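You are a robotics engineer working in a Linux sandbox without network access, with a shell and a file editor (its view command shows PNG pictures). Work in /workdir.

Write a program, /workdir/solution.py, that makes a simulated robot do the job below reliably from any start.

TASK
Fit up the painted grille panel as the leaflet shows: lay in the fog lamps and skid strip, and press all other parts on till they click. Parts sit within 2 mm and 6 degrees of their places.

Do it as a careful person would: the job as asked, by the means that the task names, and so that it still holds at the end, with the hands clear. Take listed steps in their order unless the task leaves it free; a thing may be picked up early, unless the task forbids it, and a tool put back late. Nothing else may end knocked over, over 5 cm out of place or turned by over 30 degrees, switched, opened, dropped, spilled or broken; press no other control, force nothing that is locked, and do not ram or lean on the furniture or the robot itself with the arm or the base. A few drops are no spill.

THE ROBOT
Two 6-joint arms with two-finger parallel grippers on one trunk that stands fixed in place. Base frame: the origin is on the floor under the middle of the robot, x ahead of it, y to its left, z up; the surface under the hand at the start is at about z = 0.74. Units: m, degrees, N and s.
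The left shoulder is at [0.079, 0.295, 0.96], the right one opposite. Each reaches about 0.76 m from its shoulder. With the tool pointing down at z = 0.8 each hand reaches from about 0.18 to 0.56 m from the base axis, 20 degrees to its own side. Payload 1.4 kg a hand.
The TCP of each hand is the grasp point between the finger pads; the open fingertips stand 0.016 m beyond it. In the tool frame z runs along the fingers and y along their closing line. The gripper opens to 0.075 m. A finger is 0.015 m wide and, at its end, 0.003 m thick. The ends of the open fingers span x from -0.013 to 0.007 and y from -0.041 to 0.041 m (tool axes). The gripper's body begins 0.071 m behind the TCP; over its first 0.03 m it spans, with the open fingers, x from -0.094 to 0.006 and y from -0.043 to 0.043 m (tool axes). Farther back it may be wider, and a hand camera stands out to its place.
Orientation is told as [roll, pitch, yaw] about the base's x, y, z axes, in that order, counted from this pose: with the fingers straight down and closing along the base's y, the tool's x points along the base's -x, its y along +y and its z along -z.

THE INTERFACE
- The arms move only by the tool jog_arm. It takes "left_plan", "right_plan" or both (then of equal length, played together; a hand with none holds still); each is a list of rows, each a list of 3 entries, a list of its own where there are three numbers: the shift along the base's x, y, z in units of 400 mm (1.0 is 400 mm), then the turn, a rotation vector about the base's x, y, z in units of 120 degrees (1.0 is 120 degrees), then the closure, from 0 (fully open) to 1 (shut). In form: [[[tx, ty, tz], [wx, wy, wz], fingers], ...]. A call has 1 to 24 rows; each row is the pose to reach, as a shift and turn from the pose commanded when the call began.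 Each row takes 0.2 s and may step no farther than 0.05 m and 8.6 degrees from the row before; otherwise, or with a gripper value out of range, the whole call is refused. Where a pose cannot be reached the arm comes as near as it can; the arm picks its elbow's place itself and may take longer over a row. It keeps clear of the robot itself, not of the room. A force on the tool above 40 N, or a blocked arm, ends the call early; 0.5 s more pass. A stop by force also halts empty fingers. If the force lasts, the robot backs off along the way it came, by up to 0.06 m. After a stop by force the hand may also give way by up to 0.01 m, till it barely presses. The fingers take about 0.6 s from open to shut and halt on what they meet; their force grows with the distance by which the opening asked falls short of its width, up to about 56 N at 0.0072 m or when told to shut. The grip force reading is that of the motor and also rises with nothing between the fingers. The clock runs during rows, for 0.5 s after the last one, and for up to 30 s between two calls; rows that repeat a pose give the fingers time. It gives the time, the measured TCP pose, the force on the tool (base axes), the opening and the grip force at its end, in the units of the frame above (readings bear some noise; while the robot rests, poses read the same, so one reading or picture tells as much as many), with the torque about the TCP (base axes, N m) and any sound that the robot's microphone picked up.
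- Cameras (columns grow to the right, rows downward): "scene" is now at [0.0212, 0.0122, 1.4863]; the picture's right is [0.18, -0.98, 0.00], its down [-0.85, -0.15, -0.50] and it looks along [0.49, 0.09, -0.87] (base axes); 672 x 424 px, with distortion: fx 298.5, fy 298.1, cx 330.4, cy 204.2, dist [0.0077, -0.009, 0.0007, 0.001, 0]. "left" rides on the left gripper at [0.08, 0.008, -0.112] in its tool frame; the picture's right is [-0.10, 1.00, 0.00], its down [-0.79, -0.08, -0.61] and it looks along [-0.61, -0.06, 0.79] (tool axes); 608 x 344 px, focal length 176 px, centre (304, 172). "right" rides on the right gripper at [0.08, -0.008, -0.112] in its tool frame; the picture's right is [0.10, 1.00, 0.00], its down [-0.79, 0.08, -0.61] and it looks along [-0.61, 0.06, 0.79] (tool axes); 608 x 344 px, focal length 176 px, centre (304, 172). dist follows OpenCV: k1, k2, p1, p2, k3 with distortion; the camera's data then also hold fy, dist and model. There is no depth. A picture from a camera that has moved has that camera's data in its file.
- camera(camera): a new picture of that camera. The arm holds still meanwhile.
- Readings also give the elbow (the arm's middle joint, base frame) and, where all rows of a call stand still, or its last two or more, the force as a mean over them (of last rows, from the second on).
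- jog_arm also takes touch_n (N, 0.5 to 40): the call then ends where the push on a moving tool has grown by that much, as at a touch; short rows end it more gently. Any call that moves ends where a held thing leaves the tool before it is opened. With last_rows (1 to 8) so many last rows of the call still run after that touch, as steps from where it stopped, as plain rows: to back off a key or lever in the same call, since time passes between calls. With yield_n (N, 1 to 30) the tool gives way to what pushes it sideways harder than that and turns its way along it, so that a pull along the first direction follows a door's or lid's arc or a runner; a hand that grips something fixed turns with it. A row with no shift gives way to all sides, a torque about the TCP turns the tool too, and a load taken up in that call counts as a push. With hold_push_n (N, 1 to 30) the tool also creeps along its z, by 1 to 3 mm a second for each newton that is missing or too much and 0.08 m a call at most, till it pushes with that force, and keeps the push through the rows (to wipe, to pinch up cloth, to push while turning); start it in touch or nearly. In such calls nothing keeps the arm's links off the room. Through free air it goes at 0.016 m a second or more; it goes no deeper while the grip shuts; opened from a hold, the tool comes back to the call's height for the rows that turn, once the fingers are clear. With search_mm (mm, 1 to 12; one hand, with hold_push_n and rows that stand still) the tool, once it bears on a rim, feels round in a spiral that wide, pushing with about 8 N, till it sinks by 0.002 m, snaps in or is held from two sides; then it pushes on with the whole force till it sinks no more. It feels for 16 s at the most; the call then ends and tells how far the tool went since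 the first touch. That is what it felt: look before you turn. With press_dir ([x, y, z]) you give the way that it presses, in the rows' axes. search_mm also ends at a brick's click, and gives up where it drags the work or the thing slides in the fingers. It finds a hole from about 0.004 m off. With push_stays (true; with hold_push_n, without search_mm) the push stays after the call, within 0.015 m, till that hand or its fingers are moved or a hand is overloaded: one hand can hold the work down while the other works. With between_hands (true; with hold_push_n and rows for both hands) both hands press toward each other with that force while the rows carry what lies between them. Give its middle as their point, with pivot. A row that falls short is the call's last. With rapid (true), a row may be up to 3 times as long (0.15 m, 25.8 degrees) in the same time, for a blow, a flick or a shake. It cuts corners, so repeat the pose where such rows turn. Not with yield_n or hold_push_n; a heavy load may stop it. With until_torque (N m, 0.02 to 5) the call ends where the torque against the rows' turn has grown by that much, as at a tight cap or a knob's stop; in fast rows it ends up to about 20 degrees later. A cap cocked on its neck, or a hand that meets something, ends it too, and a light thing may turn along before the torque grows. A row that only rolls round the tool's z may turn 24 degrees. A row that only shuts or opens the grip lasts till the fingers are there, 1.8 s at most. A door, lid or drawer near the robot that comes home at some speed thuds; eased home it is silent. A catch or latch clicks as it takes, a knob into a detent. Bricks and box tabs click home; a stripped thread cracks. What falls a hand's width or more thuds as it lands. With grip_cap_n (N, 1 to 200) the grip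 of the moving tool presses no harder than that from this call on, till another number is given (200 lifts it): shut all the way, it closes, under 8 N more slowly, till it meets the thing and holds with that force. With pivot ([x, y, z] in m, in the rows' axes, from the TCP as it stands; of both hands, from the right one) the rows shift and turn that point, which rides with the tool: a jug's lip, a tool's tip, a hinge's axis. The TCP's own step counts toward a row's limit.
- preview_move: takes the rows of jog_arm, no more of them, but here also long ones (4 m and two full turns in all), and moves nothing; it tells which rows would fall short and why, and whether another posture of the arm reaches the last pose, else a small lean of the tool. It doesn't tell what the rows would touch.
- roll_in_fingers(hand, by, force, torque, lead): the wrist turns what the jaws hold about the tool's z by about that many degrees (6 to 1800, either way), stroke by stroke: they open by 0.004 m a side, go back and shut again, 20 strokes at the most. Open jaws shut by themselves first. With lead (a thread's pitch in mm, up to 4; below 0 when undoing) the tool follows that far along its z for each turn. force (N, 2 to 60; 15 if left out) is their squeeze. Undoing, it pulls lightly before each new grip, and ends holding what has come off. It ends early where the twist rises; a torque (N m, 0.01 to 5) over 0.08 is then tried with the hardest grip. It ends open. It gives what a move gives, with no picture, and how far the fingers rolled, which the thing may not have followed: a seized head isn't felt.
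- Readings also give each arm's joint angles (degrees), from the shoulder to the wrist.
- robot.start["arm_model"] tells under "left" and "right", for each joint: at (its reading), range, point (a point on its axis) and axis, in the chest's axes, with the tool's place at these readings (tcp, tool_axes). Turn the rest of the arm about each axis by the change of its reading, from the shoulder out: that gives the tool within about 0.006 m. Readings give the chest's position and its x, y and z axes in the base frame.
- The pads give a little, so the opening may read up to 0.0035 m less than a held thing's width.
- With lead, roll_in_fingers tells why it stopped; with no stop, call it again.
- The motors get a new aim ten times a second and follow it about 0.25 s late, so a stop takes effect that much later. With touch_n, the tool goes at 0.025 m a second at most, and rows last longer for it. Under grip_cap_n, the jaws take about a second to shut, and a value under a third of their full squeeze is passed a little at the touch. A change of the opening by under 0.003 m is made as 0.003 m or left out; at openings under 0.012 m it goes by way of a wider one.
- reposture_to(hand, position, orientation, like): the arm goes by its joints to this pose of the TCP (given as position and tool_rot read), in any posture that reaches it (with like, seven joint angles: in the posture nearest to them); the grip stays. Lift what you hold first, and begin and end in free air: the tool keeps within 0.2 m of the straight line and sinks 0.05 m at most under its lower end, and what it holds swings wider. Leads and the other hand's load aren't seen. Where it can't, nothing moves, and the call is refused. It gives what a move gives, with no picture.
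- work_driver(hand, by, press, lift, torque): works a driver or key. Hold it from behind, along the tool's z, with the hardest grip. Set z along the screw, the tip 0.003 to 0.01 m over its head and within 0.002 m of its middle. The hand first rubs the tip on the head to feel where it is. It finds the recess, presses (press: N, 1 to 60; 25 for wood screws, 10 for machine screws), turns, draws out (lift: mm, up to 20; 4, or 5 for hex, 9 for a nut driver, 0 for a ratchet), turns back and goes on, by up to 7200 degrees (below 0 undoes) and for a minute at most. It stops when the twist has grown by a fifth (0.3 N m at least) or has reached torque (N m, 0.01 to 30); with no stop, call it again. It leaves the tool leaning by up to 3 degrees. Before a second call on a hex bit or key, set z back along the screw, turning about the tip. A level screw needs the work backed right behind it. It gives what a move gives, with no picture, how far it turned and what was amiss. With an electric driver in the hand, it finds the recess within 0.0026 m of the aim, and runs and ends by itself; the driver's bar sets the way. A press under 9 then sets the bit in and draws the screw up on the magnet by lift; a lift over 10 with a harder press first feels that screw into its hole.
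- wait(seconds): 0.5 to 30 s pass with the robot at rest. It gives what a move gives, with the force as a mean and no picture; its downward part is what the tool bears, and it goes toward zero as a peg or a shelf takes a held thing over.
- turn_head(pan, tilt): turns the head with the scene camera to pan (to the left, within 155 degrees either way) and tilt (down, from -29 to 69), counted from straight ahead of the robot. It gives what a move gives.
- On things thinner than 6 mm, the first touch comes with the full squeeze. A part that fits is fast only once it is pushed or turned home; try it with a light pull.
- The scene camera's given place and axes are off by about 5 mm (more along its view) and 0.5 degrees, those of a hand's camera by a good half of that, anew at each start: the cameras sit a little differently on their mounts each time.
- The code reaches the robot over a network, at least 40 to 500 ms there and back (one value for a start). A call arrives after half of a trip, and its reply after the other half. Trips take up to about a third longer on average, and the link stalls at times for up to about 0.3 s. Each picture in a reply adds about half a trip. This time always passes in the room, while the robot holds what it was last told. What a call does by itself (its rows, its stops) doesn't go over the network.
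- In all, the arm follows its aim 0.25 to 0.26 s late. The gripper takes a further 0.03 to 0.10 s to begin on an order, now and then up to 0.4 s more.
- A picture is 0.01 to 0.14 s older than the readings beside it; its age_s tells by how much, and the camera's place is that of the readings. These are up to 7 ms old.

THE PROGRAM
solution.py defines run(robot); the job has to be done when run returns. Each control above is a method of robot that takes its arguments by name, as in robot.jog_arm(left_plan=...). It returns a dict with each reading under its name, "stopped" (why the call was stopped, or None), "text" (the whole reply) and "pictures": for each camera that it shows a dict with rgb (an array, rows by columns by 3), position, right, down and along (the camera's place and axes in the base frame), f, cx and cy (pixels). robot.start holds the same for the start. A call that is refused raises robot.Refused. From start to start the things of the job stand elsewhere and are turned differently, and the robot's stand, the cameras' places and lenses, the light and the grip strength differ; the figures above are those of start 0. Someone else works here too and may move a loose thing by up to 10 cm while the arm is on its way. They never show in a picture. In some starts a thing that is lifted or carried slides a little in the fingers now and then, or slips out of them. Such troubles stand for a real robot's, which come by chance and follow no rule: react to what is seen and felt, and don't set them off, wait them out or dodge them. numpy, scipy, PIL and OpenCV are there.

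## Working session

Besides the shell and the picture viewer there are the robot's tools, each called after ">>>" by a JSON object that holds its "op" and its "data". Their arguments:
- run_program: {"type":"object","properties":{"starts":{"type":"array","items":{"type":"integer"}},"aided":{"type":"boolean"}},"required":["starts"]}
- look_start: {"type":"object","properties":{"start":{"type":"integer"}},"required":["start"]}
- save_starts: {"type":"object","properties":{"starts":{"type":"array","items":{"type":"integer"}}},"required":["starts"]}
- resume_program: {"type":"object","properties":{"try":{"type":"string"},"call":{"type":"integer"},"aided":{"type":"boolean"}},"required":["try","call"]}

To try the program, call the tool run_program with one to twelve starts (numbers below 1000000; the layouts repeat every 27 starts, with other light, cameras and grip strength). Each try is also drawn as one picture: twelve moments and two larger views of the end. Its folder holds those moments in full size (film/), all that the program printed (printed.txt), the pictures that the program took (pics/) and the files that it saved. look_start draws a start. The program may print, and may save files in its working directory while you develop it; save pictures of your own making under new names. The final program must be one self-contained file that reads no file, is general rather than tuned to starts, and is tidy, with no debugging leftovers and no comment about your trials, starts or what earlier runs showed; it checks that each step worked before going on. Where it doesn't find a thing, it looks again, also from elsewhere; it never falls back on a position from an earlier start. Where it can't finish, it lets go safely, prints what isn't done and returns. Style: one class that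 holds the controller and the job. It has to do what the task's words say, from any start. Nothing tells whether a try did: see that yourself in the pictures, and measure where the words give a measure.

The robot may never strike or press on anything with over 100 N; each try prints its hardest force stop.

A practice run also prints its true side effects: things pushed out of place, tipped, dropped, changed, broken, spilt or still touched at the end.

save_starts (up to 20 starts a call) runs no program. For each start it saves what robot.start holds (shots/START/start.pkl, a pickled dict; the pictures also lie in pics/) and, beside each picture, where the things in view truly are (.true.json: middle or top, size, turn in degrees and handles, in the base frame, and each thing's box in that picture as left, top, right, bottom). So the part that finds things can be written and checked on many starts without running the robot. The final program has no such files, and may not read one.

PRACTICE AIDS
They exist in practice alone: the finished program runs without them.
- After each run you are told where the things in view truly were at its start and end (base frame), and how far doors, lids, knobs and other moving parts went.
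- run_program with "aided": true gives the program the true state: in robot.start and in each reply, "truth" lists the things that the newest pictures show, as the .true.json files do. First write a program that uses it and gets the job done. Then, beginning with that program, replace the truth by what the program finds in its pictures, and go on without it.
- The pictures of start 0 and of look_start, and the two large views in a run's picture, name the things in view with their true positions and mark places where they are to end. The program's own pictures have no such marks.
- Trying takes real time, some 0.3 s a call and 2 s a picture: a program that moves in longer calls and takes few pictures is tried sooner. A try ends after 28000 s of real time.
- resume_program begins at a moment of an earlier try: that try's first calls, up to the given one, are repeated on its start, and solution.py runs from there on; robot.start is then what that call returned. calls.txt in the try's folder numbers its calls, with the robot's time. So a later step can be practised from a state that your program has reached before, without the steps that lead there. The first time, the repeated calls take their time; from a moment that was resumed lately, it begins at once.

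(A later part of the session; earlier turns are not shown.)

```bash
cd /workdir && ls && wc -l src/*.py && cat src/f_job.py
```

```text
__pycache__
dev
old
pics
runs
shots
solution.py
src
src_017
src_018
src_019
src_021
src_023
src_027
src_029
start0
v
  185 src/a_core.py
  144 src/b_shapes.py
  181 src/c_vision.py
  325 src/d_plan.py
  221 src/e_finding.py
  658 src/f_job.py
    7 src/z_run.py
 1721 total


PARKED = {"left": shift(0.12, 0.56, 1.0) @ turn("z", 70 * DEG) @ FINGERS_DOWN,
          "right": shift(0.12, -0.56, 1.0) @ turn("z", -70 * DEG) @ FINGERS_DOWN}
HEAD_TURNS = [(0, 60), (-12, 55), (12, 64)]
EMPTY_GAP = 2 * MM
TIP_GIVE = 0.5 * MM
GRIP_SIGMA = [0.6, 0.3, 0.55, 0.5, 0.7, 0.7]
DIP_SPREAD = np.array([0.5, 1.6, 0]) * MM  # the jaws centre a part, so it is mostly off across their closing line
STIR_FORCES = np.array([(sideways * np.cos(angle), sideways * np.sin(angle), -3)
                        for angle, sideways in enumerate([0, *np.linspace(0.7, 1.7, 19), 0.8, 0])])


class GrilleFitter:
    """The controller and the job. A step that fails raises RuntimeError and is tried again from a fresh look."""

    def __init__(self, robot):
        self.robot = robot
        self.arms = [SimpleNamespace(name=name, belief=new_belief(STATE_SIGMA), joints=np.zeros(6), play=0.0, moves=0,
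                                     opening=WIDEST, held=None, parked=False) for name in SHOULDER]
        self.ground, self.table = np.zeros(MAP_SIZE, np.float32), np.zeros(MAP_SIZE, bool)
        self.unseen, self.room = np.ones(MAP_SIZE), make_room([], self.ground, self.table, [])
        self.panel, self.head_error, self.doubted, self.attempt = None, None, None, ("head", shift())
        self.sightings, self.loose, self.fitted, self.blocks, self.failures, self.clicks = [], [], [], [], [], 0
        self.note(robot.start)
        for arm in self.arms:
            arm.belief.mean[GIVE], arm.command = GIVE_MEAN, arm.reading
            arm.mount = inverse(arm.reading) @ read_picture(robot.start["pictures"][arm.name]).pose

    # Moving

    def call(self, control, **arguments):
        """Uses one of the robot's controls, and counts the parts that are heard to click home or come off."""
        try:
            reply = getattr(self.robot, control)(**arguments)
        except self.robot.Refused as refusal:
            raise RuntimeError(f"{control} was refused ({refusal})") from None
        self.clicks += len(re.findall(r"\bsnap\b", reply["text"])) - len(re.findall(r"\bpop\b", reply["text"]))
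        return reply

    def note(self, reply):
        for arm in self.arms:
            reading = shift(*reply[arm.name + "_position"])
            reading[:3, :3] = Rotation.from_euler("xyz", reply[arm.name + "_tool_rot"], degrees=True).as_matrix()
            self.follow(arm, reading @ FINGERS_DOWN)
            arm.gap, arm.force = reply[arm.name + "_gripper_width"], np.array(reply[arm.name + "_wrist_force"])

    def follow(self, arm, reading):
        joints = backward(inverse(SHOULDER[arm.name]) @ reading)
        step = joints - arm.joints
        arm.reading, arm.joints, arm.play = reading, joints, np.clip(arm.play - step[0] / GIVE_MEAN[0], -1, 1)
        keep = np.exp(-norm(step) / 0.6 - min(10 * norm(step), 0.03))
        stretched = 1 + max(50 - joints[2] / DEG, 0) / 8
        loosen(arm.belief, LOCAL, LOCAL_SIGMA * stretched * np.sqrt(1 - keep**2), keep)

    def tool(self, arm, states=None):
        return true_tool(arm, arm.belief.mean if states is None else states, arm.joints)

    def command(self, arm, poses):
        rows = [[(step[:3] / 0.4).tolist(), (step[3:] / DEG / 120).tolist(), float(max(1 - arm.opening / WIDEST, 0))]
                for step in difference(np.array(poses), arm.command)]
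        reply = self.call("jog_arm", **{arm.name + "_plan": rows})
        self.note(reply)
        arm.parked, arm.command = False, poses[-1]
        return reply

    def jog(self, arm, goals, speed):
        """Commands a list of poses; raises if the arm is stopped on the way."""
        poses = [arm.command]
        for goal in goals:
            step = to_vector(inverse(poses[-1]) @ goal)
            count = int(max(5 * norm(step[:3]) / speed, norm(step[3:]) / (8 * DEG))) + 1
            poses += list(poses[-1] @ to_pose(np.outer(np.arange(1, count + 1) / count, step)))
        for first in range(1, len(poses), 24):
            reply = self.command(arm, poses[first:first + 24])
            if "robot's body" in reply["text"]:
                self.command(arm, [shift(0.025, 0, 0.02) @ arm.command] * 3)
            if reply["stopped"] or "out of reach" in reply["text"]:
                arm.command, arm.moves = arm.reading, 0
                raise RuntimeError(f"the {arm.name} arm was held up ({reply['stopped'] or 'out of reach'})")

    def steer(self, arm, waypoints, speed):
        """Goes through joint readings, leading each joint by its friction. Returns how far off the tool ends."""
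        lead = np.clip(backward(inverse(SHOULDER[arm.name]) @ arm.command) - arm.joints, -FRICTION, FRICTION)
        waypoints, commands = limited(waypoints), []
        for last, joints in zip([arm.joints, *waypoints], waypoints):
            sliding = FRICTION * np.sign(joints - last)
            lead = sliding + (lead - sliding) * np.exp(-np.abs(joints - last) / (0.15 * DEG))
            commands.append(SHOULDER[arm.name] @ forward(joints + lead))
        commands = np.array(commands + commands[-1:] * 2)
        self.jog(arm, shift(x=np.maximum(4 * MM - platform_gap(apply(commands, whole_hand(arm.gap))), 0)) @ commands, speed)
        return difference(arm.reading, SHOULDER[arm.name] @ forward(waypoints[-1]))

    def go(self, arm, *tools, speed=0.06):
        """Takes the tool along straight lines through poses in the room. Returns how far off it ends."""
        route = [self.tool(arm)]
        for tool in tools:
            step = to_vector(inverse(route[-1]) @ tool)
            count = int(6 * norm(step[:3]) / speed) + 1
            route += list(route[-1] @ to_pose(np.outer(np.arange(1, count + 1) / count, step)))
        return self.steer(arm, joints_for(arm, np.array(route[1:])), 0.2)[:3]

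    def settle(self, arm, tool, tolerance):
        """Goes to a pose more exactly than friction allows in one move."""
        lead, error = np.zeros(3), difference(self.tool(arm), tool)[:3]
        for _ in range(6):
            if norm(error) < tolerance:
                break
            error = self.go(arm, shift(*lead) @ tool) + lead
            lead -= 0.6 * np.clip(error, -4 * MM, 4 * MM)

    def set_jaws(self, arm, opening):
        arm.opening = opening
        self.jog(arm, [arm.command] * 5, 0.2)

    def rise(self, arm, height):
        self.go(arm, shift(z=height) @ self.tool(arm))

    def touch_down(self, arm, tool):
        """Lowers the tool a little past a pose, and farther if need be, until something bears it."""
        for beyond in (6 * MM, 11 * MM, 17 * MM, 24 * MM):
            if self.go(arm, backed_off(tool, -beyond), speed=0.025)[2] > 3.2 * MM:
                return
        raise RuntimeError(f"the {arm.name} hand met nothing on its way down")

    def press(self, arm):
        """Bears straight down, harder each time, until there is a click. Then eases off the same way."""
        rest, clicks = arm.joints, self.clicks
        give = yielding(rest)[2]
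        most = 0.21 / norm((forward(rest - give) - forward(rest))[:3, 3])
        for force in np.unique(np.minimum([12, 19, 24, 28, 31], most)):
            aim = arm.joints - force * give
            self.jog(arm, [SHOULDER[arm.name] @ forward(aim)] * 3, 0.08)
            if self.clicks > clicks or norm(arm.force) > 30:
                break
        self.jog(arm, SHOULDER[arm.name] @ forward(np.linspace(aim, rest, 5)), 0.12)

    def travel(self, arm, tool):
        for other in self.arms:
            if other is not arm:
                self.park(other)
        self.attempt = arm.name, tool
        self.cross(arm, joints_for(arm, tool))

    def park(self, arm):
        if not arm.parked:
            self.cross(arm, backward(inverse(SHOULDER[arm.name]) @ PARKED[arm.name]))
            arm.parked = True

    def cross(self, arm, goal):
        """Up, across and down to a posture, drawing the arm in or out if something tall stands in the way."""
        count = int(np.abs((goal - arm.joints) * [1.5, 1, 1, 1, 1, 1]).max() / (6 * DEG)) + 2
        direct = true_tool(arm, arm.belief.mean, np.linspace(arm.joints, goal, count))
        points = whole_hand(arm.gap)
        if arm.held:
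            points = np.vstack([points, apply(self.in_hand(arm), arm.held.kind.shape.points[::5])])
        inward = unit((SHOULDER[arm.name] - direct)[:, :2, 3]) * np.minimum(3 * np.sin(np.linspace(0, np.pi, count)), 1)[:, None]
        routes = []
        for pull in (0, -0.04, 0.04, -0.08, 0.08, -0.14, 0.14, 0.2) if count > 3 else (0,):
            route = shift(*(pull * inward).T) @ direct
            level = (route[:, 2, 3] - clearance(self.room.coarse, apply(route, points))).max() + 0.02
            route[:, 2, 3] = np.maximum(route[:, 2, 3], min(level, 0.87))
            joints = limited(joints_for(arm, route))
            swept = apply(true_tool(arm, arm.belief.mean, joints), points)
            cramped, blocked = np.maximum(0.015 - platform_gap(swept), 0), clearance(self.room.coarse, swept) < 0
            routes.append((abs(pull) + np.sum(20 * cramped + blocked), joints))
        joints = min(routes, key=lambda entry: entry[0])[1]
        descent = joints[-1] + np.outer([0, 0, 0.1, 0.5, 1], goal - joints[-1])
        error = self.steer(arm, np.vstack([joints[:1], joints, descent]), 0.12 if arm.held else 0.22)
        # The robot doesn't tell which pose it was last commanded; moves through free air show it.
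        arm.moves += 1
        arm.command = nudged(arm.command, arm.command[:3, 3], error / min(arm.moves, 6))

    # Seeing

    def take_picture(self, camera):
        return read_picture(self.call("camera", camera=camera)["pictures"][camera])

    def hand_bodies(self, arm):
        return [(FINGERS[side], shift(y=side * arm.gap / 2)) for side in FINGERS] + [(PALM, shift())]

    def fixed_bodies(self):
        return [(PANEL, self.panel)] + bodies_of(self.fitted)

    def camera(self, arm, states):
        return self.tool(arm, states) @ arm.mount @ to_pose(states[..., MOUNT])

    def in_view(self, arm, leaving_out):
        """The bodies that may hide something from a hand's camera, in its frame."""
        if arm.held:
            arm.held.pose = self.part_pose(arm)
        parts = without(self.fitted + self.loose + [arm.held], [None, *leaving_out])
        return moved(inverse(self.camera(arm, arm.belief.mean)), moved(self.tool(arm), self.hand_bodies(arm)) + bodies_of(parts))

    def look(self, arm):
        """Takes a picture with a hand's camera and learns from the panel in it where the hand truly is."""
        picture = self.take_picture(arm.name)
        self.follow(arm, picture.pose @ inverse(arm.mount))
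        marks = [part for part in self.fitted if WOOD not in part.kind.shape.colours]
        least_share = 0.5
        for doubt, least_length in ((0, 30), (0.25, 90)):
            belief = deepcopy(arm.belief)
            for block in (OFFSETS, BASE):
                loosen(belief, block, doubt * STATE_SIGMA[block], 1)
            fit = trace(picture, belief, lambda states: inverse(self.camera(arm, states)),
                        [(PANEL, self.panel)] + bodies_of(marks), self.in_view(arm, marks))
            picture.placed = (fit.share > least_share and fit.length > least_length
                              and fit.surprise < min(3 + fit.length / 60, 14 * fit.share - 4))
            if picture.placed:
                arm.belief = fit
                break
            least_share = np.clip(fit.share + 0.25, 0.6, 0.75)
        picture.pose = self.camera(arm, arm.belief.mean)
        return picture

    def attend(self, arm, pose, about, sigma):
        """Starts a new estimate of the pose of a part: in the room or, if it is held, in the tool's frame."""
        arm.focus = pose, about
        loosen(arm.belief, PART, np.multiply(sigma, [MM, MM, MM, DEG, DEG, DEG]))

    def in_hand(self, arm, states=None):
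        return nudged(*arm.focus, (arm.belief.mean if states is None else states)[..., PART])

    def part_pose(self, arm, states=None):
        return self.tool(arm, states) @ self.in_hand(arm, states) if arm.held else self.in_hand(arm, states)

    def sight(self, arm, part):
        """Learns from a new picture where the attended part is against the hand. Returns whether it may be there."""
        picture = self.look(arm)
        others = self.in_view(arm, [part]) + [(PANEL, inverse(picture.pose) @ self.panel)]
        fit = trace(picture, arm.belief, lambda states: inverse(self.camera(arm, states)) @ self.part_pose(arm, states),
                    [(part.kind.shape, shift())], others)
        if fit.share > 0.4 and fit.surprise < 8 * fit.share:
            arm.belief = fit
        part.pose = self.part_pose(arm)
        return fit.share > 0.35 or fit.length <= 10 * fit.share

    def calibrate(self, arm):
        """Finds the hand's camera against its fingers, then the arm's errors from views of the panel."""
        side = np.sign(SHOULDER[arm.name][1, 3])
        centre = apply(self.panel, [-0.1 * side, -0.03, 0])
        centre[0] = min(centre[0], 0.45)
        bearing = heading(centre - SHOULDER[arm.name][:3, 3])
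        self.travel(arm, shift(0.4, 0.42 * side, 0.86) @ turn("y", 10 * DEG) @ FINGERS_DOWN)
        for opening in (WIDEST, 0.025):
            self.set_jaws(arm, opening)
            fit = trace(self.take_picture(arm.name), arm.belief,
                        lambda states: inverse(arm.mount @ to_pose(states[..., MOUNT])), self.hand_bodies(arm), [])
            if fit.share > 0.5:
                arm.belief = fit
        placed = 0
        for yaw, pitch, height in ((0, -10, 0.11), (70, -10, 0.08), (30, -32, 0.08), (-40, -5, 0.08), (0, 0, 0.13)):
            self.travel(arm, shift(*centre) @ shift(z=height) @ turn("z", bearing + side * yaw * DEG)
                        @ turn("y", pitch * DEG) @ FINGERS_DOWN)
            placed += self.look(arm).placed
            if placed == 4:
                break
        if placed < 2:
            raise RuntimeError(f"the {arm.name} hand's camera doesn't find the panel")

    def take_stock(self, leaving_out=None):
        """Decides which sighting is which part, and maps all that may be in the way."""
        self.loose = identify(self.sightings, [kind for kind in LEAFLET for _ in self.open_seats(kind)])
        parts = self.loose + [matches[0] for matches in others_than(self.sightings, self.loose) if matches[0].worth > 0.3]
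        bodies = self.fixed_bodies() + self.blocks + bodies_of(without(parts, [leaving_out]))
        self.room = make_room(bodies, self.ground, self.table, self.failures)

    def notice(self, picture, hiding=()):
        """Brings the sightings up to date with a picture."""
< truncated lines 297-385 >
...re = plan.part.pose @ plan.approach, (7 if plan.part.kind.length > 0.1 else 2) * MM
        return (plan.cost > 400 or abs(grasp[2, 1]) > 0.37
                or clearance(self.room.fine, apply(grasp, finger_points(plan.width + spare))) < 0)

    def shove(self, part, arm, route):
        self.set_jaws(arm, 0)
        self.take_stock()
        self.travel(arm, shift(z=0.03) @ route[0])
        self.look(arm)
        for height in (0.02, 0):
            self.settle(arm, shift(z=height) @ route[0], 1.5 * MM)
        self.go(arm, *route[1:], speed=0.03)
        part.pose = route[2] @ inverse(route[1]) @ part.pose
        clear = route[0] @ inverse(route[1]) @ route[2]
        self.go(arm, shift(z=3 * MM) @ clear, shift(z=0.03) @ clear)

    def get_at(self, kind, fetched=None):
        """Returns the plan for a part, after sliding the part clear if it is awkward to grip where it lies."""
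        plan = self.single_out(kind, fetched)
        for _ in range(4):
            shove = self.awkward(plan) and plan_shove(self.arms, self.room, plan.part)
            if not shove:
                break
            self.shove(plan.part, *shove)
            plan = self.single_out(kind, fetched and plan.part)
        if np.isinf(plan.cost):
            raise RuntimeError(f"the {kind.name} is out of reach")
        return plan

    def astride(self, plan):
        """The pose in which the open fingers stand round a part. If they slant, the lower one gets more room."""
        grasp = plan.part.pose @ plan.approach
        return grasp @ shift(y=-4 * MM * grasp[2, 1])

    def hover(self, plan, height):
        """The pose over a part from which the fingers come down round it."""
        grasp = self.astride(plan)
        return backed_off(grasp, height - clearance(self.room.coarse, apply(grasp, fingertips(plan.width + 6 * MM))))

    def feel_table(self, arm, floor):
        """Touches the table to learn the hand's height. Returns whether it got down to it."""
        self.touch_down(arm, floor)
        tips = whole_hand(arm.gap)
        tip = tips[apply(self.tool(arm), tips)[:, 2].argmin()]
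        fit = adjust(arm.belief, lambda states: apply(self.tool(arm, states), tip)[:, 2:] + TIP_GIVE - TABLE_Z, 0.4 * MM)
        roomy = clearance(self.room.fine, apply(floor, finger_points(arm.gap + 8 * MM) * [1.3, 1, 1])) > 0
        reached = fit.surprise < 3.5 or roomy and lowest(self.tool(arm), tips) < TABLE_Z + 7 * MM
        if reached:
            arm.belief = fit
        return reached

    def straddle(self, plan):
        """Lowers the open fingers round a part and, where the hand has room for it, feels the table with them."""
        arm, part, drift = plan.arm, plan.part, np.zeros(2)
        for _ in range(3):
            if not self.sight(arm, part) and self.doubted != len(self.fitted):
                self.doubted = len(self.fitted)  # once is enough: chrome may show no outline from here
                raise RuntimeError(f"the {part.kind.name} isn't where it was seen")
            grasp = self.astride(plan)
            floor = shift(*-drift) @ backed_off(grasp, TABLE_Z - lowest(grasp, whole_hand(arm.gap)))
            self.settle(arm, shift(*-drift) @ self.hover(plan, 0.004), (arm.gap - plan.width) / 5)
            if clearance(self.room.coarse, apply(floor, HAND_POINTS)) < 0.9 * HEADROOM:
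                self.settle(arm, backed_off(grasp, max(floor[2, 3] - grasp[2, 3], 0)), 1.3 * MM)
            elif self.feel_table(arm, floor):
                loosen(arm.belief, PART, [2.5 * MM, 2.5 * MM, 0, 0, 0, 0], 1)
                self.sight(arm, part)
            short = difference(self.tool(arm), grasp)[2]
            if short < 3 * MM:
                return
            drift += 0.5 * difference(self.tool(arm), backed_off(grasp, short))[:2]
            self.go(arm, self.hover(plan, 0.01))
        raise RuntimeError(f"the fingers don't get round the {part.kind.name}")

    def pick(self, plan):
        arm, part, kind = plan.arm, plan.part, plan.part.kind
        low = shift(z=-0.01) @ part.pose @ plan.approach
        spares = [spare for spare in (9 * MM, 12 * MM, 16 * MM)
                  if clearance(self.room.fine, apply(low, finger_points(plan.width + spare + 4 * MM))) > 0]
        self.set_jaws(arm, plan.width + max(spares, default=6 * MM))
        self.take_stock()
        self.travel(arm, self.hover(plan, 0.011))
        yaw_doubt = 8 if part.tilt else 0.3 / kind.length if kind.length else 0
        self.attend(arm, part.pose, middle(part), [3.5, 3.5, 0, 0, 0, yaw_doubt])
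        self.straddle(plan)
        grasp = part.pose @ plan.approach
        deeper = min(lowest(grasp, fingertips(plan.width)) - TABLE_Z, 4 * MM) if plan.seat is None else 0
        self.settle(arm, grasp @ shift(z=deeper), 1.3 * MM)
        self.set_jaws(arm, 0)
        if arm.gap < EMPTY_GAP or abs(arm.gap + MM - plan.width) > (1.8 * MM if plan.seat is not None else 0.025):
            raise RuntimeError(f"the fingers missed the {kind.name}")
        slip = to_vector(shift(*-PAD) @ inverse(self.tool(arm)) @ grasp @ shift(*PAD))
        upright = self.tool(arm)[2, :3]
        squaring = np.append([0, 0, 0], 0.6 * upright[1] * np.cross([0, 1, 0], upright))  # slanting jaws tip what they grip
        arm.held, self.sightings = part, others_than(self.sightings, [part])
        self.take_stock()
        self.attend(arm, nudged(inverse(plan.grip), PAD, slip * [1, 0, 1, 0, 1, 0] + squaring * (plan.seat is None)), PAD, GRIP_SIGMA)
        if plan.seat is not None:
            self.sight(arm, part)
        arm.taken_from = self.part_pose(arm)
        self.rise(arm, 0.015)

    def check_grip(self, arm):
        """Makes sure that the part is still held, and looks where the hand is. Returns whether the panel was seen."""
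        if arm.gap < EMPTY_GAP:
            raise RuntimeError(f"the {arm.held.kind.name} slipped out of the fingers")
        return self.look(arm).placed

    def holding_at(self, arm, pose, height=0.0):
        return shift(z=height) @ pose @ inverse(self.in_hand(arm))

    def let_go(self, arm):
        arm.held = None
        self.set_jaws(arm, arm.gap + 0.009)
        self.rise(arm, 0.035)

    def put_down(self, arm, pose):
        part = arm.held
        self.travel(arm, self.holding_at(arm, pose, 0.02))
        self.check_grip(arm)
        self.touch_down(arm, self.holding_at(arm, pose))
        self.rise(arm, 0.5 * MM)
        part.pose = shift(*difference(self.part_pose(arm), pose)[:2]) @ pose
        self.let_go(arm)
        self.sightings.append([part])
        self.take_stock()

    def dip(self, arm, pose):
        """Sets the held part down at a pose, stirs it round under a light push and bears down. Returns how far off it is."""
        kind = arm.held.kind
        heights = kind.stub + np.array([4, 3, -2]) * MM
        lift = max(heights[0] - difference(self.part_pose(arm), pose)[2], 0)
        self.go(arm, shift(z=lift) @ self.tool(arm), *self.holding_at(arm, pose, heights), speed=0.035)
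        rim = joints_for(arm, self.holding_at(arm, pose, heights[-1]))
        give = yielding(rim, self.in_hand(arm)[:3, 3])
        push = max((16 if kind in SLATS else 11) * MM / (give[2] ** 2 @ STIFFNESS), 4)
        self.steer(arm, rim + np.vstack([STIR_FORCES, np.linspace(STIR_FORCES[-1], [0, 0, -push], 3)]) @ give, 0.2)
        self.check_grip(arm)
        return difference(self.part_pose(arm), pose)

    def slide_in(self, arm, pose):
        """Slides the held strip to and fro, low end first. Returns whether the ends of its recess stop it."""
        places = [to_vector(inverse(pose) @ self.part_pose(arm))]
        for along in np.copysign(1, places[0][4]) * np.array([0.02, -0.024, 0.02]):
            self.go(arm, *[self.holding_at(arm, pose @ shift(x), -6 * MM) for x in (0, along)])
            self.check_grip(arm)
            places.append(to_vector(inverse(pose) @ self.part_pose(arm)))
            if len(places) > 2 and abs(places[-1][0] - places[-2][0]) < 3.5 * MM:
                return True
        return False

    def sink_in(self, arm, pose, lenience):
        """Pushes a held part that has begun to go in on down. Returns whether it is then in its seat."""
        kind, first = arm.held.kind, difference(self.part_pose(arm), pose)
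        if first[2] > 0.9 * kind.stub or kind is SKID_STRIP and not self.slide_in(arm, pose):
            return False
        self.go(arm, shift(z=-difference(self.part_pose(arm), pose)[2] - 2 * MM) @ self.tool(arm), speed=0.035)
        self.check_grip(arm)
        errors = np.array([first, difference(self.part_pose(arm), pose)])
        deep = errors[:, 2].min() < 0.35 * kind.stub * lenience
        centred = np.abs(errors[:, :2] @ unit(self.tool(arm)[:2, 1])).max() < 2.2 * MM * lenience
        return norm(errors[1, :2]) < 6.5 * MM and (kind is SKID_STRIP or deep and centred)

    def insert(self, plan):
        """Dips the held part at its seat, and at points round it, until it sinks in."""
        arm, kind, clicks = plan.arm, plan.part.kind, self.clicks
        self.travel(arm, self.holding_at(arm, plan.end, kind.stub + 0.016))
        self.check_grip(arm)
        self.go(arm, self.holding_at(arm, plan.end, kind.stub + 0.005))
        if not self.check_grip(arm):
            raise RuntimeError(f"the seat of the {kind.name} isn't in sight")
        drift = 0.3 * difference(self.part_pose(arm), plan.end) * [1, 1, 0, 0, 0, 1]
        closing, unloaded = turn("z", heading(self.tool(arm)[:, 1])), arm.belief
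        for dip in range(14):
            arm.belief = deepcopy(unloaded)
            aim = shift(*apply(closing, DIP_SPREAD * dip**0.5 * turn("z", 2.4 * dip)[:3, 1])) @ plan.end
            error = self.dip(arm, nudged(aim, aim[:3, 3], -drift))
            drift += 0.2 * error * [1, 1, 0, 0, 0, 1] / max(norm(error[:2]) / (4 * MM), 1)
            if self.sink_in(arm, plan.end, 1 + 0.05 * dip) or self.clicks > clicks:
                return
        raise RuntimeError(f"the {kind.name} doesn't go in")

    def click_due(self):
        return self.clicks < sum(part.kind.clicks for part in self.fitted)

    def push_home(self, part):
        if not self.click_due():
            return
        opening = 0.047 if part.kind is LAMP_RING else 0.0
        self.take_stock()
        arm, tool = plan_press(self.arms, self.room, part, opening)
        self.set_jaws(arm, opening)
        self.travel(arm, shift(z=0.014) @ tool)
        self.look(arm)
        self.settle(arm, shift(z=0.009) @ tool, 2 * MM)
        self.touch_down(arm, tool)
        self.press(arm)
        self.rise(arm, 0.02)

    def take_back(self, plan):
        """Grips the last part again in its seat, just as it was held when it went in."""
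        arm = plan.arm
        self.set_jaws(arm, plan.width + 0.011)
        self.travel(arm, shift(z=0.025) @ plan.left_at)
        self.look(arm)
        for height in (0.015, 0):
            self.settle(arm, shift(z=height) @ plan.left_at, 1.3 * MM)
        self.set_jaws(arm, 0)
        arm.held = self.fitted.pop()
        self.attend(arm, inverse(plan.grip), PAD, GRIP_SIGMA)
        self.take_stock()

    # The job

    def open_seats(self, kind):
        taken = [part.pose for part in of_kind(self.fitted, kind)]
        return [seat for seat in self.panel @ kind.seats if not any(np.allclose(seat, pose) for pose in taken)]

    def far_parts(self):
        """The parts that will be hard to get at once the panel is fitted up. Some may be hidden behind it."""
        for side in (-1, 1):
            spots = apply(self.panel, [(side * x, y, TABLE_Z - PANEL_Z) for x in np.linspace(0, 0.24, 9) for y in (0.13, 0.15)])
            self.view_spots(spots, np.ones(len(spots)), self.arms)
        seated = [(kind.shape, seat) for kind in LEAFLET for seat in self.open_seats(kind)]
        room = make_room(self.fixed_bodies() + seated, self.ground, self.table, [])
        return [part for part in self.loose if trouble_to_grip(self.arms, room, part, part.pose[None]) > 110]

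    def fetch(self, part):
        plan = self.get_at(part.kind, part)
        self.pick(plan)
        self.put_down(plan.arm, plan.end)

    def lay_in(self, kind):
        """Takes one part of a kind to a seat, putting it down for a better grip on the way if need be."""
        for _ in range(4):
            plan = self.get_at(kind)
            self.pick(plan)
            if plan.seat is not None:
                self.insert(plan)
                plan.part.pose, plan.left_at, plan.arm.held = plan.seat, self.tool(plan.arm), None
                self.fitted.append(plan.part)
                return plan
            self.put_down(plan.arm, plan.end)
        raise RuntimeError(f"the {kind.name} can't be gripped as its seat needs")

    def free_hands(self):
        for arm in self.arms:
            if arm.held and arm.gap > EMPTY_GAP:
                self.rise(arm, 0.03)
                self.put_down(arm, arm.taken_from)
            elif not arm.parked:
                self.let_go(arm)
        self.take_stock()

    def report(self, trouble):
        """Tells of a mishap, and keeps the pose that led to it so that the next plan avoids it."""
        print(f"Trouble: {trouble}.")
        self.failures.append(self.attempt)

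    def persist(self, step, *arguments):
        """Does a step, trying again in another way after each mishap."""
        for attempt in range(6):
            try:
                if attempt:
                    self.free_hands()
                return step(*arguments)
            except (RuntimeError, ValueError) as trouble:
                self.report(trouble)
        raise RuntimeError("too many mishaps")

    def fit(self, kind):
        """Lays a part in and presses it home. One that won't click is taken out and laid in anew."""
        for _ in range(3):
            plan = self.persist(self.lay_in, kind)
            self.persist(self.free_hands)
            self.persist(self.push_home, plan.part)
            if not self.click_due():
                return
            self.report(f"the {kind.name} didn't click")
            self.persist(self.take_back, plan)
            self.persist(self.free_hands)
        raise RuntimeError(f"the {kind.name} doesn't click")

    def run(self):
        try:
            self.persist(self.survey)
            for arm in self.arms:
                self.persist(self.calibrate, arm)
            for part in self.persist(self.far_parts):
                try:
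                    self.persist(self.fetch, part)
                except RuntimeError:
                    self.persist(self.free_hands)
            for kind in LEAFLET:
                for _ in kind.seats:
                    self.fit(kind)
        except RuntimeError:
            self.persist(self.free_hands)
            names = [kind.name for kind in LEAFLET for _ in kind.seats]
            print("Not done:", ", ".join(names[len(self.fitted) - self.click_due():]))
        for arm in self.arms:
            self.persist(self.park, arm)
```

```bash
cd /workdir && sed -n 268,366p src/f_job.py
```

```text
    def notice(self, picture, hiding=()):
        """Brings the sightings up to date with a picture."""
        view = lay_out(picture, [*self.fixed_bodies(), (PLATFORM, shift()), *hiding])
        view.bulky = set_aside_bulky(view)
        view.present &= ~grown(self.ground > 0, 6 * MM)
        found = find_things(view, [kind for kind in LEAFLET if self.open_seats(kind)])
        self.sightings = merge_sightings(self.sightings, found, view)
        self.unseen *= np.where(view.scanned, np.where(grown(view.present, 0.015), 0.4, 0.04), 1)
        self.take_stock()
        return view

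    def survey(self):
        """Looks over the table from the head, with both arms out of the way."""
        for arm in self.arms:
            self.park(arm)
        pan, tilt = HEAD_TURNS[len(self.failures) % len(HEAD_TURNS)]
        self.call("turn_head", pan=pan, tilt=tilt)
        picture = self.take_picture("scene")
        if self.panel is None:
            self.panel, self.head_error = find_panel(picture)
        picture.pose, self.unseen[:], self.ground[:] = picture.pose @ self.head_error, 1, 0
        view = self.notice(picture)
        self.blocks = find_block(view) or self.blocks
        self.ground, self.table = np.float32((TABLE_Z + 0.25) * view.bulky), ~grown(~view.table, 0.02)
        self.take_stock()

    def view_spots(self, spots, weights, arms, doubted=()):
        """Takes a hand's camera over some spots. Doubted parts count only if they are seen anew."""
        self.sightings = others_than(self.sightings, doubted)
        self.take_stock()
        arm, tool = plan_view(arms, self.room, spots, weights)
        self.travel(arm, tool)
        return self.notice(self.look(arm), moved(self.tool(arm), self.hand_bodies(arm)))

    def missing(self, kind):
        """Whether a kind is still to be found. A slat's length is only sure once all slats are told apart."""
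        return any(self.open_seats(other) and not of_kind(self.loose, other) for other in (SLATS if kind in SLATS else [kind]))

    def look_for(self, kind):
        """Looks with the hands' cameras wherever the table has been seen least, until a part of a kind turns up."""
        spots = MAP_POINTS[::8, ::8]
        for _ in range(3 if of_kind(self.loose, kind) else 10):
            likely = (grown(self.table, 0.07) & (self.room.coarse < TABLE_Z + MM))[::8, ::8] & (reach_to(spots) < LONGEST_REACH) & (spots[..., 0] > 0.16)
            self.view_spots(spots[likely], self.unseen[::8, ::8][likely], self.arms)
            if not self.missing(kind):
                return

    # Handling

    def choose(self, parts, stopover=None):
        """Plans the next carry for whichever of some like parts and whichever of their seats go together best."""
        options = []
        for part in parts:
            self.take_stock(part)
            options += [(plan_carry(self.arms, self.room, part, seat, stopover=False), seat) for seat in self.open_seats(part.kind)]
        plan, seat = min(options, key=lambda option: (option[0].cost, option[0].reach))
        self.take_stock(plan.part)
        # Half-hidden slats may be mistaken for one another, so one of them is first laid out in the open.
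        unsure = [kind for kind in SLATS if self.open_seats(kind) and not any(part.whole for part in of_kind(self.loose, kind))]
        return plan_carry(self.arms, self.room, plan.part, seat, plan.part.kind in unsure[1:] or stopover)

    def single_out(self, kind, fetched=None):
        """Finds a part of a kind, makes sure of it from close by, and returns the plan for it.

        fetched: an earlier sighting of the very part that is wanted, if it is only to be brought nearer.
        """
        surveyed = False
        for _ in range(7):
            if (self.missing(kind) or fetched and len(of_kind(self.loose, kind)) < len(kind.seats)) and not surveyed:
                self.survey()
                surveyed = True
            if self.missing(kind):
                self.look_for(kind)
            parts = of_kind(self.loose, kind)
            if not parts:
                break
            plan = self.choose([nearest(parts, fetched)] if fetched else parts)
            extent = np.array([max(kind.length, kind.width), kind.width, 0]) / 2 + 0.02
            spots = apply(shift(*middle(plan.part)[:2], TABLE_Z + 0.01) @ turn("z", heading(plan.part.pose[:, 0])),
                          [extent * (x, y, 0) for x in (-1, -0.5, 0, 0.5, 1) for y in (-1, 0, 1)])
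            view = self.view_spots(spots, np.ones(len(spots)), [plan.arm] if plan.cost < 200 else self.arms, [plan.part])
            seen = [part for part in of_kind(self.loose, kind)
                    if part.eye is view.eye and (part.whole or norm(middle(part) - middle(plan.part)) < 8 * MM)]
            if seen:
                return self.choose([nearest(seen, plan.part)], bool(fetched) or None)
            self.failures.append(self.attempt)
        raise RuntimeError(f"no {kind.name} is in sight")

    def awkward(self, plan):
        """Whether a grip is out of reach, slants badly, or has no room beside the part."""
        grasp, spare = plan.part.pose @ plan.approach, (7 if plan.part.kind.length > 0.1 else 2) * MM
        return (plan.cost > 400 or abs(grasp[2, 1]) > 0.37
                or clearance(self.room.fine, apply(grasp, finger_points(plan.width + spare))) < 0)

    def shove(self, part, arm, route):
        self.set_jaws(arm, 0)
        self.take_stock()
        self.travel(arm, shift(z=0.03) @ route[0])
        self.look(arm)
```

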